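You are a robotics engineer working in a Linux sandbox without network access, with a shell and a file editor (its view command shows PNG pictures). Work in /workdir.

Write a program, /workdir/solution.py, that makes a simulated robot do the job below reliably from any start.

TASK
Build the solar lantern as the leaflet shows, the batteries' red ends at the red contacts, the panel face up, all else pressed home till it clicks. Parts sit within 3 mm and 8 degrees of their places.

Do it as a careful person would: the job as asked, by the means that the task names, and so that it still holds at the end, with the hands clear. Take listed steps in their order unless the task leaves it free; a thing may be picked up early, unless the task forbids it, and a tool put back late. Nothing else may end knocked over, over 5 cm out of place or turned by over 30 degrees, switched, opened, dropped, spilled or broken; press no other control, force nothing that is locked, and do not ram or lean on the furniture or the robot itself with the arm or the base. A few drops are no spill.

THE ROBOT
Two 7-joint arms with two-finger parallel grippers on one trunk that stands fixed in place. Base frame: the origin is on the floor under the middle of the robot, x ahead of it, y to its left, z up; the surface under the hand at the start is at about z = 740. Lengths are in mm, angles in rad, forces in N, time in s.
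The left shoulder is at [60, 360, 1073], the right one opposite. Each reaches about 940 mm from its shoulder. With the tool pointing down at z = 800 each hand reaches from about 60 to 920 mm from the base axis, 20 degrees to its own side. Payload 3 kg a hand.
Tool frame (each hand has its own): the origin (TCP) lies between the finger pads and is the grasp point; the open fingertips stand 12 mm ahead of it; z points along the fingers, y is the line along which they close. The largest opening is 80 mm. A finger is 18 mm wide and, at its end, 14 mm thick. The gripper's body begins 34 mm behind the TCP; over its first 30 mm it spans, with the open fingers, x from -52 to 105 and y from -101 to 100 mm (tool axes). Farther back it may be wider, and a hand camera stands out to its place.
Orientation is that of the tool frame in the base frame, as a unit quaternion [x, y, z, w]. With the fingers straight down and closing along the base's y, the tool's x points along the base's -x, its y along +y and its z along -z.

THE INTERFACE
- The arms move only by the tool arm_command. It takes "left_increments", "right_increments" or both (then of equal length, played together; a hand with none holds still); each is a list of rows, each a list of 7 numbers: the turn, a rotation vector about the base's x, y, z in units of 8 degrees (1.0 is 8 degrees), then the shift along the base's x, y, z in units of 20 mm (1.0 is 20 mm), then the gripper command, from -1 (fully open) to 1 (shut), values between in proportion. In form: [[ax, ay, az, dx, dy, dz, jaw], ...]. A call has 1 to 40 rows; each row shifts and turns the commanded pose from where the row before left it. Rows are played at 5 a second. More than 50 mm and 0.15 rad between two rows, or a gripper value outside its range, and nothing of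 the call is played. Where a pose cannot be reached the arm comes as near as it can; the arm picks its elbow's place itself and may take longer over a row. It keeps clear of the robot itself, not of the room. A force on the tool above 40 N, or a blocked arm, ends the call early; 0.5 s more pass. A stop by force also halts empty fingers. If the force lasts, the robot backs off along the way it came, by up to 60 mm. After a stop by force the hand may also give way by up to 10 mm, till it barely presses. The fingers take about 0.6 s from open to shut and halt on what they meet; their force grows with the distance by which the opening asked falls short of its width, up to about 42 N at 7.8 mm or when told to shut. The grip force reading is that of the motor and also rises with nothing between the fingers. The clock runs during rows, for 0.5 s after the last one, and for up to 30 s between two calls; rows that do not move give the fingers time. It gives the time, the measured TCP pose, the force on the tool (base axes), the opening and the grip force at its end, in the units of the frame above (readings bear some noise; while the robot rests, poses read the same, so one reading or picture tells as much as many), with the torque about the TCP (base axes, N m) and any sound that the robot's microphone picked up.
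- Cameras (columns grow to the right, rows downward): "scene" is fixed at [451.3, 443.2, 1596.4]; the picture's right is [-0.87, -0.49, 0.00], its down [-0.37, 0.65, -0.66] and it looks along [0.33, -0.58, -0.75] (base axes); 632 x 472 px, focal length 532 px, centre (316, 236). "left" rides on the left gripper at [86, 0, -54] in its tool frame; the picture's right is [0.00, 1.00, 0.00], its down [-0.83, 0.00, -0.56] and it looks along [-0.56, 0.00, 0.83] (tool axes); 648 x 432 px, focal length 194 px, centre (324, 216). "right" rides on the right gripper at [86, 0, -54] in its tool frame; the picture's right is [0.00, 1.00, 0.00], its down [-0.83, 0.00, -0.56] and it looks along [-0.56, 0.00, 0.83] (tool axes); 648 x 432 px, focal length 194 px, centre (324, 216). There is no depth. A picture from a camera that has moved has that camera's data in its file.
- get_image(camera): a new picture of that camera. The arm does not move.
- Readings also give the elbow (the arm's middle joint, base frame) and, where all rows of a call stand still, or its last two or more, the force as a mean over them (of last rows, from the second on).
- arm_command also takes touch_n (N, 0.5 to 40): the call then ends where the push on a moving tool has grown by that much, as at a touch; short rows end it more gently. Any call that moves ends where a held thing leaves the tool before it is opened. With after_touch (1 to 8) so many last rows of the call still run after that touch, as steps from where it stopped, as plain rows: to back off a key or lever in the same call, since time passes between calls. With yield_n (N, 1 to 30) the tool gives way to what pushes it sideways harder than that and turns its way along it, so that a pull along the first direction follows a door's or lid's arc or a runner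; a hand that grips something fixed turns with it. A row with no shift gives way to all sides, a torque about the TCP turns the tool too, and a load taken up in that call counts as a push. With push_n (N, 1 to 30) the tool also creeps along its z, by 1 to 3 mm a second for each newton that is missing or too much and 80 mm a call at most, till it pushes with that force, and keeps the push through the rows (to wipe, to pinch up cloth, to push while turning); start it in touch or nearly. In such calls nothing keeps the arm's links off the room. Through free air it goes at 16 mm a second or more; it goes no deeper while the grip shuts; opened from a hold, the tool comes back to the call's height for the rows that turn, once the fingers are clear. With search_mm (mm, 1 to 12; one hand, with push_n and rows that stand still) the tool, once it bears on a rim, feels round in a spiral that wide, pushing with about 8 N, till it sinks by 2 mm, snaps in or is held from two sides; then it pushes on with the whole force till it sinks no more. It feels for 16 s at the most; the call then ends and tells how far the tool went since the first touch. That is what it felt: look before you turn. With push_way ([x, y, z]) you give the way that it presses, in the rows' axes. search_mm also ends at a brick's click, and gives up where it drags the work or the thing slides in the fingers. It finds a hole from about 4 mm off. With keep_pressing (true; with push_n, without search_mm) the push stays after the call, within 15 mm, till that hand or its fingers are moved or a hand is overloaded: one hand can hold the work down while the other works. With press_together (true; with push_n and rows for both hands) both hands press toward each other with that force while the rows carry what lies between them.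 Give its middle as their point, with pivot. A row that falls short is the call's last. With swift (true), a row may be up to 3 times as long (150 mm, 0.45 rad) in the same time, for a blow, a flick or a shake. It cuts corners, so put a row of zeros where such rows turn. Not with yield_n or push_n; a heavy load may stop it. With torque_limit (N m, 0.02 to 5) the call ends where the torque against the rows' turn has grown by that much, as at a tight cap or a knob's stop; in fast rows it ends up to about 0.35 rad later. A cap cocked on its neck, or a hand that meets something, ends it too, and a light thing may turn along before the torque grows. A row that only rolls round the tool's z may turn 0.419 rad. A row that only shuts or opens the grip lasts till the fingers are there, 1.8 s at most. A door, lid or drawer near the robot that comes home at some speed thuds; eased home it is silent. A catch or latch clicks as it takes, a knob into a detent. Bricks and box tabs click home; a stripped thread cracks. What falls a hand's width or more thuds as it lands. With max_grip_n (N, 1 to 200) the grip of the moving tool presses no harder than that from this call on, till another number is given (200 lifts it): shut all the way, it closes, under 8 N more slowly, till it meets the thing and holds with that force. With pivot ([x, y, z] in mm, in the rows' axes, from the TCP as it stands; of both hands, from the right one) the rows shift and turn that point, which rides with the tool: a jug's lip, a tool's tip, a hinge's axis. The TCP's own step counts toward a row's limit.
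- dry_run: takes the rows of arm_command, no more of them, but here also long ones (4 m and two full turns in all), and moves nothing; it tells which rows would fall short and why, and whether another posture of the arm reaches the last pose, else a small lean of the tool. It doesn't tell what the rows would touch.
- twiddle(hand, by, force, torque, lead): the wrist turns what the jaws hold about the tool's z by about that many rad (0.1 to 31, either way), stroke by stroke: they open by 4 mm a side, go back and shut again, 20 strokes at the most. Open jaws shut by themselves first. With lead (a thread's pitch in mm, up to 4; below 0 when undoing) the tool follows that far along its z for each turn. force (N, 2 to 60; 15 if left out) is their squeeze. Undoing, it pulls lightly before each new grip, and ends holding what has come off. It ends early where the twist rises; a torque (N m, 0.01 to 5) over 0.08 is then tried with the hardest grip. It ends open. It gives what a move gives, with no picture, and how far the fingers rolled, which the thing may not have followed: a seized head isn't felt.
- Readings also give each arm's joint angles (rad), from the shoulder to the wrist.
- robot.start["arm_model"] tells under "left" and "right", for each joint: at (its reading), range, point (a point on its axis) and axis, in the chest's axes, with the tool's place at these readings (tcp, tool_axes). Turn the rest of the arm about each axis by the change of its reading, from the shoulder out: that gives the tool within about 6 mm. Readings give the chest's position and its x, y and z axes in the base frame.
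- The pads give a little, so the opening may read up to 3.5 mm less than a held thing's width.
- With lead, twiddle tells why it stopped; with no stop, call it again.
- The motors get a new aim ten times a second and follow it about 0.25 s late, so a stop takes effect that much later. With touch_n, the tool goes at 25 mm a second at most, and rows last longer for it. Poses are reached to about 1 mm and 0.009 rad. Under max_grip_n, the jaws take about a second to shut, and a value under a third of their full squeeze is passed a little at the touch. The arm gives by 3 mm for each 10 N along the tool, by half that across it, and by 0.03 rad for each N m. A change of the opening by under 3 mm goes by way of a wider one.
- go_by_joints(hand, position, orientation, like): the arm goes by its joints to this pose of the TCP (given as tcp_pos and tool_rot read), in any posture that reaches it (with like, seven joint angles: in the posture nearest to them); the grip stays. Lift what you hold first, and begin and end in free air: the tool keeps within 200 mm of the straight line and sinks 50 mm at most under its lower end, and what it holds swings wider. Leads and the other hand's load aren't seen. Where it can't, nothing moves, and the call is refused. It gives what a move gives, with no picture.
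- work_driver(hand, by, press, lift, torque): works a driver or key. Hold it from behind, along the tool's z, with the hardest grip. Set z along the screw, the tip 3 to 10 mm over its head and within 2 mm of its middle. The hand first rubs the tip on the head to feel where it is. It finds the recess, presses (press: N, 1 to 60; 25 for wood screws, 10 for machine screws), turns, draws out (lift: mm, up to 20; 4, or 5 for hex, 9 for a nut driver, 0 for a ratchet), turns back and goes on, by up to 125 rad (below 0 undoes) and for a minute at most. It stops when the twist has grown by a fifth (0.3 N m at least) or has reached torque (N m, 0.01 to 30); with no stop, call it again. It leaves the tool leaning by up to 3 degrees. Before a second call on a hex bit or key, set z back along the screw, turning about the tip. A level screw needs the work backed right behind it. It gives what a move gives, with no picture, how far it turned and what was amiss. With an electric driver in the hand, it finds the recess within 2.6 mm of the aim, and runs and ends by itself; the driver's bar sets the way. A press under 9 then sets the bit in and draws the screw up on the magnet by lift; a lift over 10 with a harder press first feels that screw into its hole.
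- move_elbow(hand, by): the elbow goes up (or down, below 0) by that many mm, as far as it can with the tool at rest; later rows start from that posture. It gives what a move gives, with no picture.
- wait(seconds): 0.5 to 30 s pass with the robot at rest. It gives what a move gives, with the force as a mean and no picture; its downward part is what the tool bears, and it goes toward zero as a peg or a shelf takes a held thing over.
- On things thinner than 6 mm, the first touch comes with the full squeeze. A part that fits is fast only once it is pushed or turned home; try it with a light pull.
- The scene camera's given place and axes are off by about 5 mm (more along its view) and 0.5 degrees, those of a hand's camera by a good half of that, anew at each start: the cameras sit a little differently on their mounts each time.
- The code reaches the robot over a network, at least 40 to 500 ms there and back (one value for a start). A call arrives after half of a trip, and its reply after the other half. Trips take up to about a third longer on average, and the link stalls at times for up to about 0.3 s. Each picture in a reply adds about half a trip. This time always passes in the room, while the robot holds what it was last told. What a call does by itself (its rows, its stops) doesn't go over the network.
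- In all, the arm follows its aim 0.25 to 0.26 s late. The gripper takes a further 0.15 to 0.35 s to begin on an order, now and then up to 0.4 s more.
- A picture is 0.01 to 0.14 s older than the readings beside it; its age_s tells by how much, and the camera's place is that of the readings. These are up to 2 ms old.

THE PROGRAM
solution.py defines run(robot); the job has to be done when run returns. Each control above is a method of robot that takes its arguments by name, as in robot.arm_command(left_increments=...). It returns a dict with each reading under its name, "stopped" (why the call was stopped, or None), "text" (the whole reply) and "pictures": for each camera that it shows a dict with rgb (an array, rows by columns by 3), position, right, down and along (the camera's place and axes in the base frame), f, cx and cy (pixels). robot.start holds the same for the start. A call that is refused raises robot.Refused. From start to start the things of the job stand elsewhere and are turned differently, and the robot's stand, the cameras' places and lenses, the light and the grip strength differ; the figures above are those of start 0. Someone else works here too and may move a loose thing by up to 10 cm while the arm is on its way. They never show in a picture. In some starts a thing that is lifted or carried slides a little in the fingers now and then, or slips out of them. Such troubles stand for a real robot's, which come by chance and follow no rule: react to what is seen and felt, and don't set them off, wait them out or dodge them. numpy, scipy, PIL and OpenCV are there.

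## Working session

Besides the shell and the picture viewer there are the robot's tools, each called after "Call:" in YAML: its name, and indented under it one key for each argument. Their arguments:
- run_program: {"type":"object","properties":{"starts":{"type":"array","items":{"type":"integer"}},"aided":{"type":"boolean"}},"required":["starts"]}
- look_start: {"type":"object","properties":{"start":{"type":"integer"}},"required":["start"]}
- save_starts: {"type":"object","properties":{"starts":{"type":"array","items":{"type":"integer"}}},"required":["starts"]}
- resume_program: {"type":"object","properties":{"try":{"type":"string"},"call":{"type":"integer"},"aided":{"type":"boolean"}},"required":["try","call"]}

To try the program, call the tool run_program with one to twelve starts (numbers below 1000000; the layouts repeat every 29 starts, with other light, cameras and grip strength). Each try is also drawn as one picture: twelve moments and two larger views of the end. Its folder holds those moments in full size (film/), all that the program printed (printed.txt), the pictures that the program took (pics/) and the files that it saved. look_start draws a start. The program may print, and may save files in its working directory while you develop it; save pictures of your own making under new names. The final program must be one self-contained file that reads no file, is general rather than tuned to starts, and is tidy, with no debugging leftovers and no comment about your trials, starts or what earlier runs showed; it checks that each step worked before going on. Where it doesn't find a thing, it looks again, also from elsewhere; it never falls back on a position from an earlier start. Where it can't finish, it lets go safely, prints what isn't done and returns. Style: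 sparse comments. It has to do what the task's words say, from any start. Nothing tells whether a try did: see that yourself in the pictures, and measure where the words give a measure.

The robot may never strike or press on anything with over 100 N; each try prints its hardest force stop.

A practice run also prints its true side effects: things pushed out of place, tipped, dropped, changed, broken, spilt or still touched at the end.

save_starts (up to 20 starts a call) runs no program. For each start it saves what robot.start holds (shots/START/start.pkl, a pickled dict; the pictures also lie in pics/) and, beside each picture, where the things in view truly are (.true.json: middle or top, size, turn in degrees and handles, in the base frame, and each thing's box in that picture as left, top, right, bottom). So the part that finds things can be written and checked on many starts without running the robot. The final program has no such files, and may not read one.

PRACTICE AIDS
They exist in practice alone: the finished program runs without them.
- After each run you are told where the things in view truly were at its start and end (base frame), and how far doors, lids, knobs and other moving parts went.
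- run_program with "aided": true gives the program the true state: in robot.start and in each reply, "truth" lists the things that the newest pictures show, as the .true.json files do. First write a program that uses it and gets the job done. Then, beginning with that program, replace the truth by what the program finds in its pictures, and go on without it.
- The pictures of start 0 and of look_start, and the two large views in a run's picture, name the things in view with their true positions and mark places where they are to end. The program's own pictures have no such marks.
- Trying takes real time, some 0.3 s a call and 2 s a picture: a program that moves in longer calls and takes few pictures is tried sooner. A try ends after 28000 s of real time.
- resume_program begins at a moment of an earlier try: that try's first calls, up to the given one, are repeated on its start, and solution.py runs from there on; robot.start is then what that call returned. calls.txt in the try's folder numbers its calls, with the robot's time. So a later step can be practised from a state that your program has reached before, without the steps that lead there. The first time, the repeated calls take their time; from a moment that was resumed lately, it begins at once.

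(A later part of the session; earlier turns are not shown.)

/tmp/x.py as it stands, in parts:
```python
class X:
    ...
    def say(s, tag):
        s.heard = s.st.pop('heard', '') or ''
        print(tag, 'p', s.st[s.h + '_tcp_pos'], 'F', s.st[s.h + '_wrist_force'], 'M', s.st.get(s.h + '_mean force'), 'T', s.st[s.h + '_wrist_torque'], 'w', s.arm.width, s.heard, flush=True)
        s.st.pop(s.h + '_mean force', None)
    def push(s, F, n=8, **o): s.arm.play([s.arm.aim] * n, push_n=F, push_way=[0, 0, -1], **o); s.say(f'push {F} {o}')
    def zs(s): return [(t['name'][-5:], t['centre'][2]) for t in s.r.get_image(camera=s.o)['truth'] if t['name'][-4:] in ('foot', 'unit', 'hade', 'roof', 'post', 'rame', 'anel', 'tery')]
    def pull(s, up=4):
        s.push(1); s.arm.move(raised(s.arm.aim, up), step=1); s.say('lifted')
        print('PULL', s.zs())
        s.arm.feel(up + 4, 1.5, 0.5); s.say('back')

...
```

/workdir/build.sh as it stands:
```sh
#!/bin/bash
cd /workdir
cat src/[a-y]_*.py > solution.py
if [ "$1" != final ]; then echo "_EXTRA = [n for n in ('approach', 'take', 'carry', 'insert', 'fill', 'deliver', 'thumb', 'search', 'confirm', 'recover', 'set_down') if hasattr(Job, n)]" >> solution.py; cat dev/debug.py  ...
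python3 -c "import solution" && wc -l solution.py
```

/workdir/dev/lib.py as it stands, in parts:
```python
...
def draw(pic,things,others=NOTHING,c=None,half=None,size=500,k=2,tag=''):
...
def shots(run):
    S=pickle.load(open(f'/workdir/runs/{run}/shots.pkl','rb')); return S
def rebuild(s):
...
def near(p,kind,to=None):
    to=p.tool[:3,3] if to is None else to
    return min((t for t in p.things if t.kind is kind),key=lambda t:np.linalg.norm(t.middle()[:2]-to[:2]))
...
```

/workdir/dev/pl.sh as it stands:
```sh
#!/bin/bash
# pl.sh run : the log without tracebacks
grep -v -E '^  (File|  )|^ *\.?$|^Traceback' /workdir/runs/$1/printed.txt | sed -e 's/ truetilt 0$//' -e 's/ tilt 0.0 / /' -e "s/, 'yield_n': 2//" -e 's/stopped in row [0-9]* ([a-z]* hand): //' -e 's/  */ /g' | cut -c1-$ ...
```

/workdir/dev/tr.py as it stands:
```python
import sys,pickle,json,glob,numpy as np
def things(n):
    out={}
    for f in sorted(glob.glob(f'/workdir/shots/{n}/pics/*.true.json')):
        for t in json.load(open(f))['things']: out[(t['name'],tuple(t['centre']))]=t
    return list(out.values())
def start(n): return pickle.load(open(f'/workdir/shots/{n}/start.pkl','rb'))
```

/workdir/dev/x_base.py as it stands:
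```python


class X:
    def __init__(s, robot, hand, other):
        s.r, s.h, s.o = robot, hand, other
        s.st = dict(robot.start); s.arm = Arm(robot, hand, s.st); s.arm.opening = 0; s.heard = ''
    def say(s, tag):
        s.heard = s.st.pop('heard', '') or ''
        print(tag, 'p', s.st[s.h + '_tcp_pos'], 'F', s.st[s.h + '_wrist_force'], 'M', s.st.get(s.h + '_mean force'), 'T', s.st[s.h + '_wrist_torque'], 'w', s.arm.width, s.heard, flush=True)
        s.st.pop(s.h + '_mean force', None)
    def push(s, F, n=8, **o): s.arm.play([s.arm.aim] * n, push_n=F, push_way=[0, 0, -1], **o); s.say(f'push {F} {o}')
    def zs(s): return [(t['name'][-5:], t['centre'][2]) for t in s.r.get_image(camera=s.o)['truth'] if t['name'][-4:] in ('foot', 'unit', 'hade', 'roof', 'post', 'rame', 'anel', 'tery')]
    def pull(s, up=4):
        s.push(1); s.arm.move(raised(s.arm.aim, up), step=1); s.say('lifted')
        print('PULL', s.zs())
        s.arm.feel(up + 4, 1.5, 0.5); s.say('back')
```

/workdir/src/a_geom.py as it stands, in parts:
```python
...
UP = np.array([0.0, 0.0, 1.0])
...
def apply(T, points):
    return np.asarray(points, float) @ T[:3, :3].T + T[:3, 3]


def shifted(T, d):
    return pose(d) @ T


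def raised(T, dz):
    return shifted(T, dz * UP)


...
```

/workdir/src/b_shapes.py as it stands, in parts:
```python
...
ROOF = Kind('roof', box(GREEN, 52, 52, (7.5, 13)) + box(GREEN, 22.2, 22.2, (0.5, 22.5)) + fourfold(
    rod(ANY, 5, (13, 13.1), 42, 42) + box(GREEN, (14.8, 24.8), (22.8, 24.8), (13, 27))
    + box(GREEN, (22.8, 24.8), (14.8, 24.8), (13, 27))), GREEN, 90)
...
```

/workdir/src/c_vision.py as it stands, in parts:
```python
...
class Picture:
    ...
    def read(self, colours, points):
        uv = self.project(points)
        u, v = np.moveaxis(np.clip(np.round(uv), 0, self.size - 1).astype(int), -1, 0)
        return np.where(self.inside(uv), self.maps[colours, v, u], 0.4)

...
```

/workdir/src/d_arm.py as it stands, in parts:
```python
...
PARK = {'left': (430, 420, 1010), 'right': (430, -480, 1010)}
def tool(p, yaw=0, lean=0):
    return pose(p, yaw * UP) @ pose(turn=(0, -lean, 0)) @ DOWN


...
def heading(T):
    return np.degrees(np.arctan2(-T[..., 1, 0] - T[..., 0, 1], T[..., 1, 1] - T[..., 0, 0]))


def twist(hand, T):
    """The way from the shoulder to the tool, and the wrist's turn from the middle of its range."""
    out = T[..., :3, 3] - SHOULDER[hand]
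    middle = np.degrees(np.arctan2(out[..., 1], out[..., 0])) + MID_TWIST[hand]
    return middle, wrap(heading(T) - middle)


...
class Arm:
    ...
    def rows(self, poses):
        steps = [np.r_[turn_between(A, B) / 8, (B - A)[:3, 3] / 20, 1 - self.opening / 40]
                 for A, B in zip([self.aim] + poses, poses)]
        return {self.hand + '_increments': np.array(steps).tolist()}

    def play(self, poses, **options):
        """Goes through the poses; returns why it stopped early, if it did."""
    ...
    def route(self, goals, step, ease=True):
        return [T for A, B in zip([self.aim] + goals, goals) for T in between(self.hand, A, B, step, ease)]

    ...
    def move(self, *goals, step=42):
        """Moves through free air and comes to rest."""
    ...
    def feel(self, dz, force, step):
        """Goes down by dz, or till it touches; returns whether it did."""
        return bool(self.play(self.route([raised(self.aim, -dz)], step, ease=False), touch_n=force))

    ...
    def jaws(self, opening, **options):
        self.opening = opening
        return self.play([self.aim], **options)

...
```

```bash
cd /workdir && cut -c1-150 runs/021_start9/printed.txt | head -40
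```

```text
start p [705.6, -74.4, 833.4] F [-0.2, -0.2, -0.4] M None T [-0.02, 0.01, 0.02] w 16.8 
touch p [705.5, -74.6, 813.4] F [0.6, 0.0, 0.1] M None T [0.01, -0.04, 0.0] w 16.8 
push 2 {'yield_n': 1} p [705.5, -74.7, 813.3] F [0.0, -1.2, 1.0] M [0.19, 0.0, 1.45] T [0.02, -0.01, 0.0] w 16.8 
push 3 {'yield_n': 1} p [705.3, -74.9, 812.0] F [-0.8, -0.5, 3.1] M [-0.25, -0.47, 1.83] T [0.02, -0.11, -0.04] w 16.8 snap
push 8 {'yield_n': 1} p [705.3, -74.9, 812.0] F [-2.3, -2.2, 8.5] M [-0.55, -0.75, 7.32] T [0.17, -0.12, 0.0] w 16.8 
push 10 {'yield_n': 1} p [705.2, -74.9, 812.0] F [0.3, 1.0, 9.0] M [-0.13, 0.36, 9.0] T [0.12, -0.06, -0.02] w 16.8 
CASE 10 (0.5, 0, 0) (0, 0, 0)
    [705.3 -74.9 812. ] F [-1.6  0.1  9.7] M [-138.  108.  -10.] 
    [705.3 -74.9 812.1] F [-1.5 -0.   9.6] M [-155.   94.   10.] 
    [705.4 -74.9 812.1] F [-1.4  0.3  9.4] M [-108.   75.  -20.] 
    [705.4 -74.9 812.1] F [-1.4  0.1  9.6] M [-99.  29.  -0.] 
    [705.7 -74.8 812.1] F [-7.9 -2.2 12.2] M [-217.  446.  -43.] 
    [706.1 -75.  812.2] F [-7.3 -2.1 12.3] M [-220.  410.  -20.] 
    [706.4 -74.9 812.2] F [-7.4 -1.7 10.5] M [-136.  435.  -11.] 
    [706.2 -75.  812.2] F [4.1 2.2 8.6] M [  42. -236.  -41.] 
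push 8 {'yield_n': 1} p [706.2, -75.0, 812.2] F [-1.6, -1.1, 8.5] M [0.51, -0.27, 7.63] T [0.05, -0.01, 0.06] w 16.8 
push 10 {'yield_n': 1} p [706.2, -74.9, 812.1] F [0.1, -0.9, 9.9] M [0.62, -0.73, 9.3] T [0.08, 0.01, 0.03] w 16.8 
CASE 10 (0, -0.5, 0) (0, 0, 0)
    [706.2 -75.  812.1] F [1.2 0.9 8.9] M [-30. -83. -40.] 
    [706.1 -75.1 812.1] F [2.  3.3 8.6] M [ 154. -135.    8.] 
    [706.1 -75.1 812.1] F [1.7 2.7 8.6] M [ 102. -120.   19.] 
    [706.  -75.2 812.1] F [ 1.6  2.8 10.4] M [ 118. -117.    9.] 
    [706.  -75.3 812.1] F [ 2.   4.4 10.2] M [ 200. -155.  -12.] 
    [705.9 -75.4 812.1] F [ 2.1  4.5 10.2] M [ 216. -152.   48.] 
    [705.5 -75.7 812. ] F [ 2.5  6.5 10. ] M [ 328. -152.   29.] 
    [705.5 -75.5 812. ] F [-2.5 -2.1 11.4] M [-174.   98.  -59.] 
push 8 {'yield_n': 1} p [705.5, -75.6, 812.1] F [2.2, 1.2, 7.9] M [0.48, 0.05, 7.47] T [0.08, -0.02, 0.03] w 16.8 
push 3 {'yield_n': 1} p [705.5, -75.6, 812.1] F [0.0, 1.0, 2.9] M [-0.32, 1.1, 3.24] T [0.04, 0.01, -0.01] w 16.8 
CASE 3 (-0.4, 0, 0) (0, 0, 0)
    [705.4 -75.7 812.1] F [2.9 1.7 2.5] M [  76. -171.  -51.] 
    [705.3 -75.7 812.1] F [2.7 1.5 2.6] M [  86. -133.   29.] 
    [705.2 -75.8 812.1] F [3.3 1.7 2.2] M [  76. -185.   29.] 
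    [704.  -76.3 812. ] F [2.6 0.5 0.8] M [ -13. -135.   -2.] 
    [704.  -76.3 812. ] F [ 2.4 -0.3  0.7] M [ -54. -114.   -3.] 
    [703.1 -76.4 812. ] F [ 3.  -0.3  0.4] M [ -37. -179.    6.] 
    [703.  -76.4 812. ] F [ 2.5 -0.1  0.7] M [  -6. -151.   -3.] 
    [703.6 -76.1 812. ] F [-3.6 -2.1  3. ] M [-137.  157.  -21.] 
push 8 {'yield_n': 1} p [703.6, -76.2, 812.0] F [0.2, -0.3, 7.9] M [-0.32, 0.34, 7.08] T [-0.04, 0.09, 0.05] w 16.8 
push 10 {'yield_n': 1} p [703.6, -76.1, 812.0] F [-1.1, 0.0, 10.4] M [-0.48, 0.0, 9.44] T [-0.08, 0.1, -0.01] w 16.8 
CASE 10 (0, 0, 0) (0.3, 0, 0)
```

```bash
cd /workdir && cat > dev/x_a.py <<'EOF'

def run(robot):
    x = X(robot, 'left', 'right'); arm = x.arm
    arm.move(raised(arm.aim, -6), step=2); x.say('near')
    for F in (3, 4, 5, 6):
        arm.feel(10, F, 1.4); x.say(f'touch {F}')
        if x.heard: break
        arm.move(raised(arm.aim, 3), step=2)
    T = arm.T
    arm.jaws(64); x.say('open')
    arm.move(raised(T, 40), step=8)
    arm.jaws(40)
    A = tool(T[:3, 3] + (-1.3, 0.3, 31), heading(T))
    arm.move(A, step=3); x.say('over')
    x.st.update(robot.wait(seconds=20)); x.say('wait')
    for F in (3, 3, 3, 5, 5, 5, 8, 8, 12, 12, 16, 20):
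        arm.feel(12, F, 1.4); x.say(f'touch {F}')
        if 'pop' in x.heard: break
        arm.move(A, step=2)
        if 'heard' in x.st: x.say('up'); break
    print(' ' * 100)
EOF
cat dev/x_base.py dev/x_a.py > /tmp/x.py && ./build.sh /tmp/x.py
```

```text
1363 solution.py
```

Call:
resume_program:
  try: "014_start9"
  call: 133

```text
start 9: the program ran to its end; ended at 297 s after 16 calls; force stops 0; side effects: sl shade is still touched; picture: runs/022_start9/film.png
truly, at the start (base frame, mm): lantern foot middle [705.0, -74.0, 756.0], turned -106.0 degrees; lantern solar panel middle [647.0, 105.0, 756.0], turned -76.0 degrees; red-ended battery middle [621.0, 206.0, 753.0], turned 14.0 degrees; red-ended battery middle [633.0, 162.0, 753.0], turned 14.0 degrees; lamp unit middle [844.0, -30.0, 774.0], turned -109.0 degrees; opal shade middle [754.0, 193.0, 776.0], turned -105.0 degrees; corner post middle [803.0, -299.0, 804.0], turned -71.0 degrees; corner post middle [816.0, -337.0, 804.0], turned -71.0 degrees; corner post middle [829.0, -375.0, 804.0], turned -71.0 degrees; corner post middle [842.0, -413.0, 804.0], turned -71.0 degrees; lantern roof middle [673.0, -259.0, 754.0], turned -98.0 degrees; panel frame middle [715.0, -397.0, 748.0], turned -89.0 degrees; parts rest middle [636.0, 148.0, 747.0], turned -76.0 degrees
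truly, at the end (base frame, mm): lantern foot middle [706.0, -75.0, 756.0], turned -106.0 degrees; lantern solar panel middle [647.0, 105.0, 756.0], turned -76.0 degrees; lamp unit middle [706.0, -75.0, 790.0], turned -106.0 degrees; opal shade middle [706.0, -75.0, 818.0], turned -106.0 degrees; corner post middle [803.0, -299.0, 804.0], turned -71.0 degrees; corner post middle [816.0, -337.0, 804.0], turned -71.0 degrees; corner post middle [829.0, -375.0, 804.0], turned -71.0 degrees; corner post middle [842.0, -413.0, 804.0], turned -71.0 degrees; lantern roof middle [673.0, -259.0, 754.0], turned -98.0 degrees; panel frame middle [715.0, -397.0, 748.0], turned -89.0 degrees; post holder middle [822.0, -356.0, 752.0], turned -71.0 degrees; parts rest middle [636.0, 148.0, 747.0], turned -76.0 degrees; leaflet middle [1058.0, 28.0, 873.0], turned -75.0 degrees
near p [707.0, -76.2, 845.5] F [0.5, 1.3, 1.7] M None T [0.1, 0.05, -0.05] w 53.6 
touch 3 p [706.7, -76.0, 840.6] F [-0.1, 1.3, 0.5] M None T [0.02, -0.05, -0.02] w 53.6 
touch 4 p [706.8, -75.7, 839.4] F [0.1, 1.3, -1.5] M None T [0.14, 0.13, -0.01] w 53.6 snap
open p [706.8, -75.8, 840.3] F [-0.2, -0.1, 0.6] M [0.08, -0.07, -0.79] T [0.01, -0.03, -0.01] w 63.8 
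over p [705.1, -74.9, 869.9] F [-0.1, -0.5, 0.1] M [0.16, 0.06, -0.47] T [0.03, -0.02, -0.01] w 39.9 
wait p [704.9, -75.1, 870.1] F [0.5, 0.7, -0.1] M [0.05, 0.04, -0.02] T [0.01, 0.01, 0.02] w 39.9 
touch 3 p [704.8, -75.0, 866.6] F [0.6, -0.2, -0.2] M None T [0.01, -0.02, 0.01] w 39.9 
touch 3 p [706.1, -74.6, 866.6] F [-1.1, 0.6, -0.2] M None T [-0.02, -0.02, 0.02] w 39.9 
touch 3 p [705.4, -75.9, 866.4] F [0.1, -0.9, 0.6] M None T [-0.04, 0.01, 0.0] w 39.9 
touch 5 p [705.7, -75.7, 866.3] F [-0.8, 0.6, 0.1] M None T [0.01, -0.02, -0.05] w 39.9 pop
```

```bash
cd /workdir && cat > dev/x_a.py <<'EOF'

def run(robot):
    x = X(robot, 'right', 'left'); arm = x.arm
    x.say('start')
    for F in (3, 3, 4, 4, 5, 6, 8):
        arm.feel(22, F, 1.4); x.say(f'touch {F}')
        if x.heard: break
        arm.move(raised(arm.aim, 3), step=2)
    for F in (2, 3, 4, 5, 6, 7, 8, 10, 12, 14, 17, 20):
        x.push(F, 10, yield_n=1)
        if 'pop' in x.heard: break
    x.pull()
    print(' ' * 100)
EOF
cat dev/x_base.py dev/x_a.py > /tmp/x.py && ./build.sh /tmp/x.py
```

```text
1355 solution.py
```

Call:
resume_program:
  try: "014_start9"
  call: 281
  aided: true

```text
start 9: the program ran to its end; ended at 571 s after 27 calls; force stops 0; side effects: sl roof is still touched; picture: runs/023_start9/film.png
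truly, at the start (base frame, mm): lantern foot middle [705.0, -74.0, 756.0], turned -106.0 degrees; lantern solar panel middle [647.0, 105.0, 756.0], turned -76.0 degrees; red-ended battery middle [621.0, 206.0, 753.0], turned 14.0 degrees; red-ended battery middle [633.0, 162.0, 753.0], turned 14.0 degrees; lamp unit middle [844.0, -30.0, 774.0], turned -109.0 degrees; opal shade middle [754.0, 193.0, 776.0], turned -105.0 degrees; corner post middle [803.0, -299.0, 804.0], turned -71.0 degrees; corner post middle [816.0, -337.0, 804.0], turned -71.0 degrees; corner post middle [829.0, -375.0, 804.0], turned -71.0 degrees; corner post middle [842.0, -413.0, 804.0], turned -71.0 degrees; lantern roof middle [673.0, -259.0, 754.0], turned -98.0 degrees; panel frame middle [715.0, -397.0, 748.0], turned -89.0 degrees; parts rest middle [636.0, 148.0, 747.0], turned -76.0 degrees
truly, at the end (base frame, mm): lantern foot middle [705.0, -76.0, 756.0], turned -106.0 degrees; lantern solar panel middle [647.0, 105.0, 756.0], turned -76.0 degrees; lamp unit middle [705.0, -76.0, 790.0], turned -106.0 degrees; opal shade middle [705.0, -76.0, 819.0], turned -106.0 degrees; corner post middle [733.0, -128.0, 803.0], turned -61.0 degrees; corner post middle [653.0, -104.0, 803.0], turned -46.0 degrees; corner post middle [757.0, -47.0, 803.0], turned -31.0 degrees; corner post middle [676.0, -24.0, 803.0], turned -77.0 degrees; lantern roof middle [705.0, -76.0, 862.0], turned -106.0 degrees; panel frame middle [715.0, -397.0, 748.0], turned -89.0 degrees; parts rest middle [636.0, 148.0, 747.0], turned -76.0 degrees; post holder middle [822.0, -356.0, 752.0], turned -71.0 degrees; leaflet middle [1058.0, 28.0, 873.0], turned -75.0 degrees
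F [0.0, 1.4, 0.6] M None T [-0.01, -0.04, 0.01] w 43.4 
touch 3 p [705.8, -75.5, 875.9] F [0.1, -1.3, -0.1] M None T [-0.02, -0.02, 0.0] w 43.4 
touch 4 p [706.0, -75.5, 876.1] F [-0.3, -0.1, 0.6] M None T [-0.02, -0.03, -0.01] w 43.4 
touch 4 p [706.0, -75.3, 876.0] F [0.2, -0.3, 0.8] M None T [-0.03, -0.03, 0.02] w 43.4 
touch 5 p [706.0, -75.6, 876.1] F [-0.9, -0.1, 0.7] M None T [-0.01, -0.02, -0.01] w 43.4 
touch 6 p [705.9, -75.8, 875.2] F [-0.8, 0.1, -1.8] M None T [0.02, -0.04, -0.01] w 43.4 snap, pop, snap
push 2 {'yield_n': 1} p [706.0, -75.6, 875.0] F [-0.3, 0.3, 2.7] M [-0.05, 0.02, 1.36] T [-0.12, 0.03, -0.03] w 43.4 
push 3 {'yield_n': 1} p [706.0, -75.7, 875.0] F [0.4, 0.1, 2.2] M [0.0, 0.13, 2.18] T [-0.04, 0.01, -0.01] w 43.4 
push 4 {'yield_n': 1} p [706.0, -75.7, 875.0] F [-1.0, 0.9, 1.9] M [-0.1, -0.16, 2.97] T [-0.1, 0.0, 0.0] w 43.4 
push 5 {'yield_n': 1} p [706.1, -75.6, 875.0] F [0.1, -0.2, 5.3] M [-0.46, 0.08, 4.34] T [-0.08, 0.03, 0.03] w 43.4 
push 6 {'yield_n': 1} p [706.2, -75.6, 875.0] F [-0.2, 0.0, 5.3] M [-0.67, -0.08, 4.94] T [-0.08, 0.0, -0.05] w 43.4 
push 7 {'yield_n': 1} p [706.3, -75.5, 875.0] F [-1.4, -0.5, 3.8] M [-0.82, -0.43, 6.13] T [-0.08, 0.02, 0.0] w 43.4 
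push 8 {'yield_n': 1} p [706.0, -75.9, 875.0] F [0.5, 1.4, 6.2] M [0.01, -0.09, 7.18] T [-0.04, 0.0, 0.02] w 43.4 
push 10 {'yield_n': 1} p [706.0, -75.6, 874.9] F [1.4, 0.4, 9.8] M [0.31, 0.03, 9.04] T [-0.14, 0.08, 0.01] w 43.4 
push 12 {'yield_n': 1} p [705.9, -75.6, 874.9] F [0.8, -0.2, 12.0] M [0.19, -0.08, 10.88] T [-0.13, 0.1, 0.04] w 43.4 
push 14 {'yield_n': 1} p [705.9, -75.7, 874.9] F [-0.3, 1.2, 13.5] M [0.21, 0.29, 13.15] T [-0.15, 0.12, 0.0] w 43.4 
push 17 {'yield_n': 1} p [706.0, -75.7, 874.9] F [-1.1, -0.2, 16.8] M [-0.49, -0.4, 16.03] T [-0.16, 0.19, 0.02] w 43.4 
push 20 {'yield_n': 1} p [706.2, -75.6, 874.8] F [-1.0, -0.1, 19.8] M [-0.73, -0.35, 19.0] T [-0.18, 0.18, -0.02] w 43.4 
push 1 {} p [704.9, -76.3, 874.9] F [0.7, 0.5, 0.1] M [1.08, 0.42, 2.21] T [0.0, -0.11, 0.02] w 43.4 pop
lifted p [704.6, -76.5, 878.6] F [1.8, 0.8, -2.3] M None T [0.04, -0.19, 0.02] w 43.4 snap
PULL [(' foot', 756.0), ('panel', 756.0), (' unit', 790.0), ('shade', 822.0), (' post', 803.0), (' post', 803.0), (' post', 803.0), (' post', 803.0), (' roof', 865.0), ('frame', 748.0)]
back p [705.2, -76.5, 876.0] F [0.7, 1.4, 0.3] M None T [0.05, -0.04, -0.02] w 43.4
```

```bash
cd /workdir && cat > dev/x_a.py <<'EOF'

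def run(robot):
    x = X(robot, 'left', 'right'); arm = x.arm
    arm.feel(20, 1.5, 0.8)
    x.push(8, 14, yield_n=1); x.push(1, 6, yield_n=1)
    T = arm.T
    arm.jaws(66); x.say('open')
    arm.move(raised(T, 40), step=8); x.say('up')
    for k in range(2):
        x.st.update(robot.wait(seconds=20)); x.say('wait')
    def test():
        arm.jaws(66); arm.move(raised(T, 40), step=20); arm.move(T, step=8); arm.jaws(0); x.say('grip')
        arm.move(raised(arm.aim, 4), step=1); x.say('lifted'); print('PULL', x.zs()[:4])
        arm.feel(8, 1.5, 0.5); x.say('back')
    test()
    x.push(6, 10, yield_n=1); x.push(1, 6, yield_n=1)
    arm.jaws(66); arm.move(raised(T, 90), step=20); arm.jaws(0)
    a = -16; u = np.array([np.cos(np.radians(a)), np.sin(np.radians(a)), 0]); c = np.array([705.5, -75.5, 782.5])
    P = tool((0, 0, 0), a, 45); z = P[:3, 2]; w = (u + UP) / 2 ** .5
    print('axes', P[:3, 2], P[:3, 0])
    tip = c - 33 * u - 3.5 * w
    P = shifted(P, tip - 12 * z)
    arm.move(shifted(P, -70 * z + 60 * UP), shifted(P, -70 * z + 8 * UP), raised(P, 8), step=20); x.say('ledge')
    robot.get_image(camera='right')
    arm.feel(14, 2, 1); x.say('touch')
    for F in (3, 5, 8, 12):
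        x.push(F, 10, yield_n=3)
        if x.heard: break
    x.push(1, 6, yield_n=1)
    arm.move(raised(P, 8), shifted(P, -70 * z + 8 * UP), shifted(P, -70 * z + 60 * UP), raised(T, 90), step=20); x.say('away')
    test()
    print(' ' * 100)
EOF
cat dev/x_base.py dev/x_a.py > /tmp/x.py && ./build.sh /tmp/x.py
```

```text
1374 solution.py
```

Call:
resume_program:
  try: "014_start9"
  call: 133
  aided: true

```text
start 9: the program ran to its end; ended at 361 s after 35 calls; force stops 0; side effects: sl shade is still touched; picture: runs/024_start9/film.png
truly, at the start (base frame, mm): lantern foot middle [705.0, -74.0, 756.0], turned -106.0 degrees; lantern solar panel middle [647.0, 105.0, 756.0], turned -76.0 degrees; red-ended battery middle [621.0, 206.0, 753.0], turned 14.0 degrees; red-ended battery middle [633.0, 162.0, 753.0], turned 14.0 degrees; lamp unit middle [844.0, -30.0, 774.0], turned -109.0 degrees; opal shade middle [754.0, 193.0, 776.0], turned -105.0 degrees; corner post middle [803.0, -299.0, 804.0], turned -71.0 degrees; corner post middle [816.0, -337.0, 804.0], turned -71.0 degrees; corner post middle [829.0, -375.0, 804.0], turned -71.0 degrees; corner post middle [842.0, -413.0, 804.0], turned -71.0 degrees; lantern roof middle [673.0, -259.0, 754.0], turned -98.0 degrees; panel frame middle [715.0, -397.0, 748.0], turned -89.0 degrees; parts rest middle [636.0, 148.0, 747.0], turned -76.0 degrees
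truly, at the end (base frame, mm): lantern foot middle [706.0, -76.0, 756.0], turned -106.0 degrees; lantern solar panel middle [647.0, 105.0, 756.0], turned -76.0 degrees; lamp unit middle [706.0, -76.0, 790.0], turned -106.0 degrees; opal shade middle [706.0, -76.0, 818.0], turned -106.0 degrees; corner post middle [803.0, -299.0, 804.0], turned -71.0 degrees; corner post middle [816.0, -337.0, 804.0], turned -71.0 degrees; corner post middle [829.0, -375.0, 804.0], turned -71.0 degrees; corner post middle [842.0, -413.0, 804.0], turned -71.0 degrees; lantern roof middle [673.0, -259.0, 754.0], turned -98.0 degrees; panel frame middle [715.0, -397.0, 748.0], turned -89.0 degrees; parts rest middle [636.0, 148.0, 747.0], turned -76.0 degrees; post holder middle [822.0, -356.0, 752.0], turned -71.0 degrees; leaflet middle [1058.0, 28.0, 873.0], turned -75.0 degrees
.6, 2.1, 7.2] M [-0.39, 1.1, 5.74] T [0.06, 0.09, -0.03] w 53.6 snap, pop
push 1 {'yield_n': 1} p [706.5, -75.4, 839.3] F [0.5, -1.4, 0.6] M [0.8, -1.11, 2.0] T [-0.01, 0.0, 0.03] w 53.6 
open p [706.4, -75.4, 839.2] F [-0.2, 1.0, -0.2] M [0.09, 0.03, 0.16] T [-0.01, -0.01, 0.0] w 65.8 
up p [706.9, -75.6, 878.8] F [-0.8, -0.2, 0.8] M None T [0.0, 0.03, -0.01] w 65.8 
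wait p [706.9, -75.7, 878.7] F [-0.3, -0.3, -0.2] M [-0.01, 0.01, 0.02] T [0.02, 0.02, 0.01] w 65.8 
wait p [706.9, -75.6, 878.7] F [0.5, 0.2, -1.5] M [-0.03, 0.05, 0.01] T [0.04, 0.0, -0.01] w 65.8 
grip p [706.3, -75.8, 840.4] F [-0.6, 0.3, -0.1] M [0.06, -0.09, 0.07] T [-0.04, 0.02, -0.04] w 53.6 
lifted p [706.2, -75.7, 843.5] F [-0.2, -0.4, -0.6] M None T [-0.01, 0.0, 0.01] w 53.6 
PULL [(' foot', 756.0), ('panel', 756.0), (' unit', 793.0), ('shade', 821.0)]
back p [706.6, -75.6, 841.6] F [-0.1, -0.1, 0.3] M None T [0.05, -0.01, 0.01] w 53.6 
push 6 {'yield_n': 1} p [706.6, -75.5, 840.6] F [-2.2, 2.2, 7.0] M [-0.46, 0.3, 5.44] T [-0.03, 0.13, -0.04] w 53.6 
push 1 {'yield_n': 1} p [706.3, -75.5, 840.6] F [0.8, 0.7, 0.4] M [1.23, -0.09, 2.13] T [-0.05, 0.02, 0.03] w 53.6 
axes [ 0.7 -0.2 -0.7] [-0.7  0.2 -0.7]
ledge p [663.2, -64.0, 796.4] F [-0.4, 0.1, 1.1] M [0.15, 0.0, 0.01] T [0.02, 0.01, 0.0] w 0.0 
touch p [663.9, -64.2, 789.1] F [-0.7, 0.1, -0.3] M None T [0.0, -0.01, 0.0] w 0.0 snap
push 3 {'yield_n': 3} p [663.9, -64.3, 789.0] F [0.0, 1.4, 2.6] M [-0.6, 0.71, 2.79] T [-0.02, -0.01, -0.02] w 0.0 
push 5 {'yield_n': 3} p [663.7, -64.4, 788.7] F [-0.6, 1.8, 3.5] M [-0.86, 1.03, 4.63] T [-0.02, 0.0, 0.02] w 0.0 
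push 8 {'yield_n': 3} p [663.6, -64.4, 788.2] F [-1.7, 1.7, 8.7] M [-1.77, 1.79, 7.85] T [-0.06, -0.05, 0.0] w 0.0 
push 12 {'yield_n': 3} p [662.6, -64.2, 787.2] F [-1.5, 0.2, 11.4] M [-2.36, 1.31, 10.84] T [0.02, -0.11, -0.01] w 0.0 
push 1 {'yield_n': 1} p [661.9, -63.7, 787.1] F [-1.1, 0.1, 0.2] M [-0.48, -0.04, 2.22] T [-0.03, 0.01, 0.01] w 0.0 
away p [706.1, -75.9, 928.3] F [0.3, 0.0, -1.0] M None T [-0.02, -0.03, 0.01] w 0.0 
grip p [706.2, -75.8, 839.2] F [-0.3, 0.1, 0.1] M [-0.06, 0.19, 0.07] T [-0.03, 0.02, 0.0] w 53.6 
lifted p [705.9, -75.1, 842.0] F [0.2, 0.2, -6.0] M None T [-0.01, 0.01, -0.01] w 53.6 
PULL [(' foot', 759.0), ('panel', 756.0), (' unit', 793.0), ('shade', 821.0)]
back p [706.3, -75.8, 839.4] F [-0.9, 0.5, -0.5] M None T [0.0, 0.07, 0.04] w 53.6
```

```bash
cd /workdir && cat > dev/x_a.py <<'EOF'

def run(robot):
    x = X(robot, 'right', 'left'); arm = x.arm
    left = Arm(robot, 'left', x.st); left.opening = 80
    left.move(raised(left.aim, 100), tool(PARK['left']))
    arm.feel(22, 3, 1.4)
    x.push(10, 12, yield_n=1); x.push(1, 6, yield_n=1)
    T = arm.T
    arm.jaws(56); arm.move(raised(T, 70), step=20); arm.jaws(0)
    a = -16; u = np.array([np.cos(np.radians(a)), np.sin(np.radians(a)), 0]); c = np.array([705.5, -75.7, 740])
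    R = tool((0, 0, 0), a + 180, -60)
    def at(out, h): return shifted(R, c - out * u + h * UP - apply(R, (9, 0, 12)))
    print('axes', R[:3, 2], R[:3, 0], heading(R), twist('right', at(27, 60)))
    way = [raised(at(100, 200), 0), at(100, 75), at(33, 70)]
    print(robot.dry_run(**arm.rows(arm.route(way, 90, False)[::-2][::-1]))['text'][:300])
    arm.move(*way, step=30); x.say('near')
    robot.get_image(camera='right')
    arm.play(arm.route([at(22, 70)], 1, False), touch_n=1.5); x.say('touch')
    for F in (2, 3, 4, 5):
        arm.play([raised(arm.aim, -0.5 * k) for k in range(1, 9)], push_n=F, push_way=list(u)); x.say(f'rub {F}')
        if x.heard: break
    arm.move(shifted(arm.aim, -4 * u), step=2); x.say('off')
    arm.move(at(29, 56), step=4); x.say('over ledge')
    for F in (2, 3, 4):
        arm.feel(14, F, 1); x.say('ledge')
        if x.heard: break
        arm.move(at(29, 56), step=4)
    arm.move(at(33, 60), at(100, 75), at(100, 200), raised(T, 70), step=30)
    arm.jaws(56); arm.move(T, step=10); arm.jaws(0); x.say('grip')
    arm.move(raised(arm.aim, 5), step=1); x.say('lifted'); x.st.update(robot.wait(seconds=1)); x.say('wait')
    x.o = 'right'; print('PULL', x.zs())
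    arm.feel(8, 1.5, 0.5); x.say('back')
    print(' ' * 100)
EOF
cat dev/x_base.py dev/x_a.py > /tmp/x.py && ./build.sh /tmp/x.py
```

```text
1375 solution.py
```

Call:
resume_program:
  try: "014_start9"
  call: 281
  aided: true

```text
start 9: the program ran to its end; ended at 595 s after 31 calls; force stops 0; side effects: sl roof is still touched; picture: runs/025_start9/film.png
truly, at the start (base frame, mm): lantern foot middle [705.0, -74.0, 756.0], turned -106.0 degrees; lantern solar panel middle [647.0, 105.0, 756.0], turned -76.0 degrees; red-ended battery middle [621.0, 206.0, 753.0], turned 14.0 degrees; red-ended battery middle [633.0, 162.0, 753.0], turned 14.0 degrees; lamp unit middle [844.0, -30.0, 774.0], turned -109.0 degrees; opal shade middle [754.0, 193.0, 776.0], turned -105.0 degrees; corner post middle [803.0, -299.0, 804.0], turned -71.0 degrees; corner post middle [816.0, -337.0, 804.0], turned -71.0 degrees; corner post middle [829.0, -375.0, 804.0], turned -71.0 degrees; corner post middle [842.0, -413.0, 804.0], turned -71.0 degrees; lantern roof middle [673.0, -259.0, 754.0], turned -98.0 degrees; panel frame middle [715.0, -397.0, 748.0], turned -89.0 degrees; parts rest middle [636.0, 148.0, 747.0], turned -76.0 degrees
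truly, at the end (base frame, mm): lantern foot middle [706.0, -75.0, 756.0], turned -106.0 degrees; lantern solar panel middle [647.0, 105.0, 756.0], turned -76.0 degrees; lamp unit middle [706.0, -75.0, 790.0], turned -106.0 degrees; opal shade middle [706.0, -75.0, 818.0], turned -106.0 degrees; corner post middle [734.0, -127.0, 803.0], turned -61.0 degrees; corner post middle [654.0, -104.0, 803.0], turned -46.0 degrees; corner post middle [758.0, -47.0, 803.0], turned -31.0 degrees; corner post middle [677.0, -23.0, 803.0], turned -77.0 degrees; lantern roof middle [706.0, -75.0, 861.0], turned -106.0 degrees; panel frame middle [715.0, -397.0, 748.0], turned -89.0 degrees; parts rest middle [636.0, 148.0, 747.0], turned -76.0 degrees; post holder middle [822.0, -356.0, 752.0], turned -71.0 degrees; leaflet middle [1058.0, 28.0, 873.0], turned -75.0 degrees
push 10 {'yield_n': 1} p [705.7, -75.8, 874.8] F [-0.8, 0.7, 7.2] M [-0.88, 0.08, 8.36] T [-0.02, -0.09, -0.01] w 43.4 pop, snap
push 1 {'yield_n': 1} p [705.4, -75.9, 874.9] F [0.5, 0.1, -0.1] M [0.2, 0.89, 1.81] T [0.01, 0.02, -0.01] w 43.4 
axes [ 0.8 -0.2 -0.5] [ 0.5 -0.1  0.9] 164.0 (np.float64(71.05017934573179), np.float64(92.9498206542682))
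every row is in reach
near p [660.5, -63.2, 808.2] F [0.8, -0.1, -0.6] M [0.04, 0.17, -0.01] T [0.0, -0.01, 0.01] w 0.2 
touch p [665.0, -63.9, 807.4] F [-0.4, 0.2, 0.0] M None T [-0.01, 0.01, -0.01] w 0.2 
rub 2 p [664.6, -64.4, 804.3] F [-2.4, -0.1, 1.7] M None T [-0.02, -0.03, 0.05] w 0.2 snap
off p [662.0, -63.8, 803.1] F [0.8, 0.5, -0.2] M None T [0.03, 0.01, -0.03] w 0.2 
over ledge p [663.0, -62.8, 795.0] F [0.9, -0.4, -0.4] M None T [0.01, 0.01, -0.02] w 0.2 
ledge p [663.5, -63.3, 789.0] F [0.2, -0.3, 0.7] M None T [-0.03, 0.03, 0.01] w 0.2 
ledge p [662.4, -63.4, 787.3] F [0.1, 0.5, -0.4] M None T [0.01, 0.0, -0.02] w 0.2 
ledge p [663.1, -63.3, 787.8] F [-0.5, 0.5, 0.3] M None T [-0.02, 0.02, 0.0] w 0.2 
grip p [705.1, -75.3, 874.9] F [0.7, -0.3, -0.5] M [-0.08, -0.37, 0.0] T [0.02, 0.02, 0.0] w 43.4 
lifted p [704.7, -75.9, 877.0] F [0.5, 0.2, -6.0] M [0.04, -0.15, -6.85] T [0.02, 0.03, -0.03] w 43.4 
wait p [704.7, -75.8, 877.0] F [0.4, -0.5, -5.5] M [0.13, -0.03, -6.45] T [0.01, 0.01, 0.0] w 43.4 
PULL [(' foot', 759.0), ('panel', 756.0), (' unit', 792.0), ('shade', 820.0), (' post', 805.0), (' post', 805.0), (' post', 805.0), (' post', 805.0), (' roof', 863.0), ('frame', 748.0)]
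back p [705.5, -75.3, 875.1] F [-0.4, -0.5, -0.7] M None T [0.06, 0.02, 0.01] w 43.4
```

```bash
cd /workdir && cat runs/*/printed.txt | grep -o -E "(snap|pop|thud|click)(, (snap|pop|thud|click))+" | sort | uniq -c; for s in 1 2 7; do echo == $s; dev/pl.sh 014_start$s 175 | sed -n '/PLAN solar/,$p' | grep -v -E "pic .* foot" | head -24; done
```

```text
      2 pop, snap
     15 snap, pop
      5 snap, pop, snap
== 1
[620|722] PLAN solar panel right last=True cost 2.2 lean 5 to [ 794. -119.6 870.3] call 338
[623|724] pic 104 sure 0.94 parts rest at [685.3 102.1 747.5] yaw -84.9 ERR [1.3 0.1 0.5] yaw -0.9
[625|726] pic 105 sure 0.90 parts rest at [683.6 102.9 747.5] yaw -83.8 ERR [-0.4 0.9 0.5] yaw 0.2
[627|728] #344 r {'touch_n': 4} at [688.3, 58.3, 768.0] F [-0.2, -0.4, -0.9] w 59.7 
[646|742] watch [(array([794.3, 39.7, 946. ]), -89, 39)] worker -12
[646|745] held 0.65 w 43.0 slid [-0.7 -0. -0.7] [-0.2 -0.3 -0.1] solar panel at [ 795. -118.8 922.2] yaw -102.2 tilt 0.2 ERR [1. 0.2 0.2] yaw -0.2 truetilt 1
[649|750] held 0.63 w 43.0 slid [-0.1 0.1 -1.2] [-0.2 -0.4 -0.1] solar panel at [ 794.6 -119. 886. ] yaw -102.7 tilt 0.4 ERR [ 0.6 -0. 1. ] yaw 0.3 truetilt 1
[652|755] #358 r {'touch_n': 3} at [793.1, -118.5, 883.2] F [0.2, -0.3, 0.7] w 43.0 touch; 
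[657|761] held 0.63 w 43.0 slid [-0.4 -0.2 -1.1] [-0.1 -0.4 -0.2] solar panel at [ 795. -119.1 885.8] yaw -102.7 tilt 0.2 ERR [-0. -0.1 0.8] yaw 0.3 truetilt 1
[660|764] #364 r {'touch_n': 3} at [793.3, -119.5, 883.2] F [0.1, -0.3, -0.1] w 43.0 touch; 
[664|770] held 0.64 w 43.0 slid [-0.3 -0.4 -1.4] [-0.2 -0.4 -0.3] solar panel at [ 793.9 -118.8 886.8] yaw -102.5 tilt 0.5 ERR [0.9 0.2 0.8] yaw 0.5 truetilt 1
[667|773] #370 r {'touch_n': 3} at [791.5, -118.8, 884.2] F [-0.6, 0.2, 0.9] w 43.0 touch; 
[672|780] held 0.65 w 43.0 slid [-0. -0.4 -1.4] [-0.3 -0.5 -0.4] solar panel at [ 793.7 -118.8 885. ] yaw -102.3 tilt 0.1 ERR [0.7 0.2 1. ] yaw 0.7 truetilt 1
[675|784] #376 r {'touch_n': 3} at [794.5, -118.9, 883.1] F [-0.6, 0.0, 0.7] w 43.0 touch; 
[678|786] TROUBLE in insert the solar panel does not go in
the solar panel does not go in; trying again
[684|792] watch [(array([793.9, 79.1, 947.2]), -89, 20)] worker -13
[684|795] held 0.72 w 43.0 slid [-0.2 -0.2 -1.4] [-0.7 -0.4 -0.2] solar panel at [ 794. -119.2 921.7] yaw -103.1 tilt 0.2 ERR [ 0. -0.2 0.7] yaw -0.1
[688|800] held 0.66 w 43.0 slid [ 0.7 -0.2 -2. ] [-0.7 -0.8 -0.2] solar panel at [ 793.2 -118.8 886. ] yaw -102.6 tilt 0.5 ERR [-0.8 0.2 1. ] yaw 0.4
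[691|805] #390 r {'touch_n': 3} at [795.0, -119.3, 884.0] F [-0.6, 0.3, -0.1] w 43.0 touch; 
[696|810] held 0.67 w 43.0 slid [ 0.8 -0.3 -1.8] [-0.6 -1. -0.2] solar panel at [ 794.2 -118.9 886.5] yaw -102.6 tilt 0.1 ERR [-0.8 0.1 1.5] yaw 0.4 truetilt 1
[699|814] #396 r {'touch_n': 3} at [794.3, -118.8, 883.4] F [-0.8, -0.6, -0.3] w 43.0 touch; 
[703|820] held 0.66 w 43.0 slid [ 1.1 -0.3 -1.4] [-0.4 -1.2 -0.2] solar panel at [ 794.4 -119. 885.3] yaw -102.6 tilt 0.2 ERR [-0.6 -0. 1.3] yaw 0.4 truetilt 1
[706|824] #402 r {'touch_n': 3} at [794.0, -119.2, 883.2] F [-0.8, -0.4, 0.2] w 43.0 touch; 
== 2
[600|717] PLAN solar panel right last=True cost 1.8 lean 0 to [ 706.6 -107.6 870.3] call 302
[604|722] pic 94 sure 0.95 parts rest at [673.3 113.6 747.5] yaw -81.0 ERR [0.3 1.6 0.5] yaw -1.0
[606|724] pic 95 sure 0.91 parts rest at [672.8 113.4 747.5] yaw -80.0 ERR [-0.2 1.4 0.5] yaw 0.0
[608|727] #309 r {'touch_n': 4} at [681.8, 67.9, 768.8] F [-0.1, 0.6, 0.1] w 60.7 
[627|743] watch [(array([706.8, 52.7, 944.4]), -90, 40)] worker 3
[627|746] held 0.61 w 42.8 slid [-1. -0.4 -0.6] [-0.3 -0.6 0.1] solar panel at [ 706.6 -107.7 920. ] yaw -87.6 tilt 0.8 ERR [ 1.6 -0.7 -0. ] yaw 0.4
[631|752] held 0.65 w 42.8 slid [-1.2 -0.4 -0.7] [-0.1 0.3 -0. ] solar panel at [ 707.2 -107.8 884.9] yaw -87.4 tilt 0.8 ERR [ 1.2 0.2 -0.1] yaw 0.6
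[634|756] #323 r {'touch_n': 3} at [705.2, -107.9, 882.9] F [0.7, -0.2, 0.8] w 42.8 touch; 
[641|761] CONFIRM False clicked False sure 0.64 misfit 3.1 solar panel at [ 706.1 -106.8 873.2] yaw -90.1 tilt 1.7 ERR [0.1 1.2 1.2] yaw -3.1
[641|761] TROUBLE in deliver the solar panel is not in its seat
the solar panel is not in its seat; trying again
[651|767] PLAN solar panel right last=True cost 1.7 lean 2 to [ 706.2 -107.9 870.3] call 331
[653|769] pic 103 sure 0.77 solar panel at [ 706.5 -107.8 873.2] yaw -89.8 tilt 1.7 ERR [0.5 0.2 1.2] yaw -2.8
[655|771] pic 104 sure 0.73 solar panel at [ 707.7 -108.1 873.2] yaw -88.4 tilt 1.7 ERR [ 1.7 -0.1 1.2] yaw -1.4
[657|774] #337 r {'touch_n': 4} at [707.5, -108.8, 886.3] F [0.2, 0.9, 0.1] w 59.6 
[666|786] hunt 0.38 foot at [ 706.8 -107.8 756.5] yaw 2.6 ERR [ 0.8 -0.8 0.5] yaw 90.6
[671|796] hunt 0.43 foot at [ 706.7 -107.7 756.5] yaw 2.4 ERR [ 0.7 -0.7 0.5] yaw 90.4
[678|808] hunt 0.52 foot at [ 706. -107.3 756.5] yaw 2.5 ERR [ 0. -0.3 0.5] yaw 90.5
[692|823] hunt 0.40 foot at [ 693.9 -111.8 756.5] yaw -65.3 ERR [-12.1 -4.8 0.5] yaw 22.7
[700|834] hunt 0.36 foot at [ 702.8 -111.3 756.5] yaw 104.4 ERR [-3.2 -4.3 0.5] yaw -167.6
[708|845] hunt 0.40 foot at [ 702.6 -111.4 756.5] yaw 14.0 ERR [-3.4 -4.4 0.5] yaw 102.0
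[718|859] hunt 0.54 foot at [ 708.2 -109.5 756.5] yaw 88.9 ERR [ 2.2 -2.5 0.5] yaw 176.9
[738|877] watch [(array([707.2, 50.5, 943.2]), -89, 39)] worker 179
[738|880] TROUBLE in measure cannot see the solar panel in the fingers
== 7
[565|686] PLAN solar panel right last=True cost 3.4 lean 10 to [ 774.3 -115.1 870.3] call 327
[570|691] pic 101 sure 0.96 parts rest at [686.8 161.6 747.5] yaw -86.1 ERR [0.8 1.6 0.5] yaw -1.1
[572|693] pic 102 sure 0.91 parts rest at [687.6 161.1 747.5] yaw -85.9 ERR [1.6 1.1 0.5] yaw -0.9
[573|695] #333 r {'touch_n': 4} at [689.1, 115.6, 768.5] F [0.5, 0.2, 0.0] w 60.5 
[592|711] watch [(array([777.1, 45. , 945.9]), -90, 40)] worker -1
[592|714] held 0.61 w 42.9 slid [ 0. -0. -0.3] [ 0.1 -0.3 -0.2] solar panel at [ 776.1 -115.3 921. ] yaw -91.3 tilt 0.5 ERR [ 1.1 -0.3 -0. ] yaw -0.3
[595|719] held 0.66 w 42.9 slid [ 0.6 0.1 -0.7] [ 0.2 -0.6 -0.3] solar panel at [ 774.1 -115.4 885. ] yaw -91.2 tilt 0.4 ERR [1.1 0.6 0. ] yaw -0.2
[598|722] #348 r {'touch_n': 3} at [774.1, -114.7, 884.0] F [-0.1, -0.3, -0.7] w 42.9 touch; 
[602|727] held 0.67 w 42.9 slid [ 0.8 0.2 -0.7] [ 0.3 -0.8 -0.4] solar panel at [ 774.1 -116. 885.5] yaw -91.2 tilt 0.3 ERR [ 1.1 -0. 0.5] yaw -0.2 truetilt 1
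[605|730] #354 r {'touch_n': 3} at [774.3, -115.2, 883.9] F [0.4, 0.9, 0.7] w 42.9 touch; 
[609|735] held 0.67 w 42.9 slid [ 0.7 0.2 -0.8] [ 0.4 -0.8 -0.3] solar panel at [ 775. -114.5 886. ] yaw -91.2 tilt 0.2 ERR [1. 0.5 0. ] yaw -0.2 truetilt 1
[612|738] #360 r {'touch_n': 3} at [772.9, -114.8, 884.7] F [0.2, 0.8, -0.3] w 42.9 touch; 
[616|743] held 0.66 w 42.9 slid [ 0.5 0.1 -0.6] [ 0.4 -0.7 -0.3] solar panel at [ 774.2 -114.9 885.9] yaw -90.7 tilt 0.2 ERR [ 1.2 0.1 -0.1] yaw 0.3 truetilt 1
[618|747] #366 r {'touch_n': 3} at [775.6, -114.6, 884.0] F [-0.9, 0.8, 0.0] w 42.9 touch; 
[622|749] TROUBLE in insert the solar panel does not go in
the solar panel does not go in; trying again
[626|754] watch [(array([775.8, 84.5, 945.9]), -90, 20)] worker -1
[626|756] held 0.61 w 42.9 slid [ 1.2 0.2 -1.4] [ 0.4 -0.6 -0.2] solar panel at [ 773.9 -115.5 923.2] yaw -91.4 tilt 0.4 ERR [-0.1 0.5 1.2] yaw -0.4 truetilt 1
[629|761] held 0.67 w 42.9 slid [ 1.4 0.3 -0.9] [ 0.5 -0.6 -0.3] solar panel at [ 774.6 -114.3 885.5] yaw -91.3 tilt 0.5 ERR [-0.4 0.7 1.5] yaw -0.3
[632|764] #379 r {'touch_n': 3} at [774.5, -115.0, 883.7] F [-0.3, 0.2, 0.9] w 42.9 touch; 
[636|769] held 0.68 w 42.9 slid [ 1.2 0.1 -1.3] [ 0.5 -0.8 -0.3] solar panel at [ 773.9 -115.5 886.8] yaw -91.2 tilt 0.2 ERR [-0.1 0.5 0.8] yaw -0.2 truetilt 1
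[639|773] #385 r {'touch_n': 3} at [774.8, -116.1, 883.9] F [-0.7, -0.2, 0.7] w 42.9 touch; 
[643|777] held 0.66 w 42.9 slid [ 1.5 0.3 -1.2] [ 0.5 -0.9 -0.4] solar panel at [ 774.8 -115.7 886. ] yaw -91.2 ERR [-0.2 0.3 1. ] yaw -0.2 truetilt 1
[646|782] #391 r {'touch_n': 3} at [774.4, -115.6, 883.9] F [0.3, 0.7, 0.5] w 42.9 touch; 
```

```bash
cd /workdir && dev/pl.sh 014_start6 175 | tail -22
```

```text
[394|532] #245 r {'push_n': 10} at [829.1, -28.9, 870.4] F [-1.2, -2.0, 10.8] w 6.9 
[397|535] #246 r {'push_n': 1} at [828.8, -29.1, 870.4] F [0.6, -0.3, 2.0] w 6.9 
[402|540] CONFIRM True clicked True sure 0.82 misfit 1.1 post at [829.8 -28.6 803.4] yaw 89.1 tilt 0.3 ERR [-0.2 0.4 0.4] yaw -0.0
[402|540] TROUBLE in choose no way to bring the post to its place
no way to bring the post to its place; trying again
[402|541] TROUBLE in choose no way to bring the post to its place
no way to bring the post to its place; trying again
[402|542] TROUBLE in choose no way to bring the post to its place
no way to bring the post to its place; trying again
[402|543] TROUBLE in choose no way to bring the post to its place
no way to bring the post to its place; trying again
[402|543] TROUBLE in choose no way to bring the post to its place
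no way to bring the post to its place; trying again
[402|544] TROUBLE in choose no way to bring the post to its place
no way to bring the post to its place; trying again
[402|545] TROUBLE in choose no way to bring the post to its place
no way to bring the post to its place; trying again
[402|546] TROUBLE in choose no way to bring the post to its place
no way to bring the post to its place; trying again
[402|546] TROUBLE in fill the post is not in place
<run_path>.Trouble: the post is not in place
[402|546] END pictures 79 calls 250
```

```bash
cd /workdir && cat dev/view.py | head -30; cat > /tmp/v1.py <<'EOF'
exec(open('/workdir/dev/lib.py').read())
S=shots('014_start1')
ims=[]
for s in S:
    if 352<=s['call']<=357 or 383<=s['call']<=389 and s['cam']=='left':
        p=rebuild(s); r=near(p,ROOF); print(s['tag'],s['call'],s['cam'],p.tool[:3,3])
        ims.append(draw(p,[],c=r.T[:3,3]+(0,0,28),half=45,size=480,tag=s['tag']))
print(len(ims))
cv2.imwrite('/tmp/a.png',cv2.cvtColor(np.vstack([np.hstack(ims[:2]),np.hstack(ims[-2:])]),cv2.COLOR_RGB2BGR))
EOF
OMP_NUM_THREADS=1 python3 /tmp/v1.py
```

```text
import sys,pickle,numpy as np,cv2
def proj(p,X):
    d=np.asarray(X,float)-p['position']; z=d@p['along']
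    return np.stack([p['cx']+p['f']*(d@p['right'])/z,p['cy']+p['f']*(d@p['down'])/z],-1)
def crop(p,c,half,size=600):
    u=proj(p,c); z=(np.array(c)-p['position'])@p['along']; r=half*p['f']/z
    k=size/(2*r); M=np.array([[k,0,-(u[0]-r)*k],[0,k,-(u[1]-r)*k]])
    im=cv2.warpAffine(p['rgb'],M,(size,size),flags=cv2.INTER_CUBIC)
    cv2.putText(im,p.get('tag',''),(5,20),0,0.7,(255,0,255),2)
    return im
def sheet(ims,cols,out='/tmp/a.png'):
    h=max(i.shape[0] for i in ims); w=max(i.shape[1] for i in ims)
    rows=(len(ims)+cols-1)//cols; S=np.zeros((rows*h,cols*w,3),np.uint8)
    for i,m in enumerate(ims): S[(i//cols)*h:(i//cols)*h+m.shape[0],(i%cols)*w:(i%cols)*w+m.shape[1]]=m
    cv2.imwrite(out,S[...,::-1])
def load(run): return {p['tag']:p for p in pickle.load(open(run+'/shots.pkl','rb'))}
107_deliver 352 right [ 793.9 -118.6  930.2]
108_deliver 353 left [794.3  39.7 946. ]
109_insert 355 right [ 794.1 -119.   893.5]
110_insert 356 left [794.2  39.8 946.1]
119_deliver 385 left [793.9  79.1 947.2]
121_insert 388 left [793.9  79.1 947.2]
6
```

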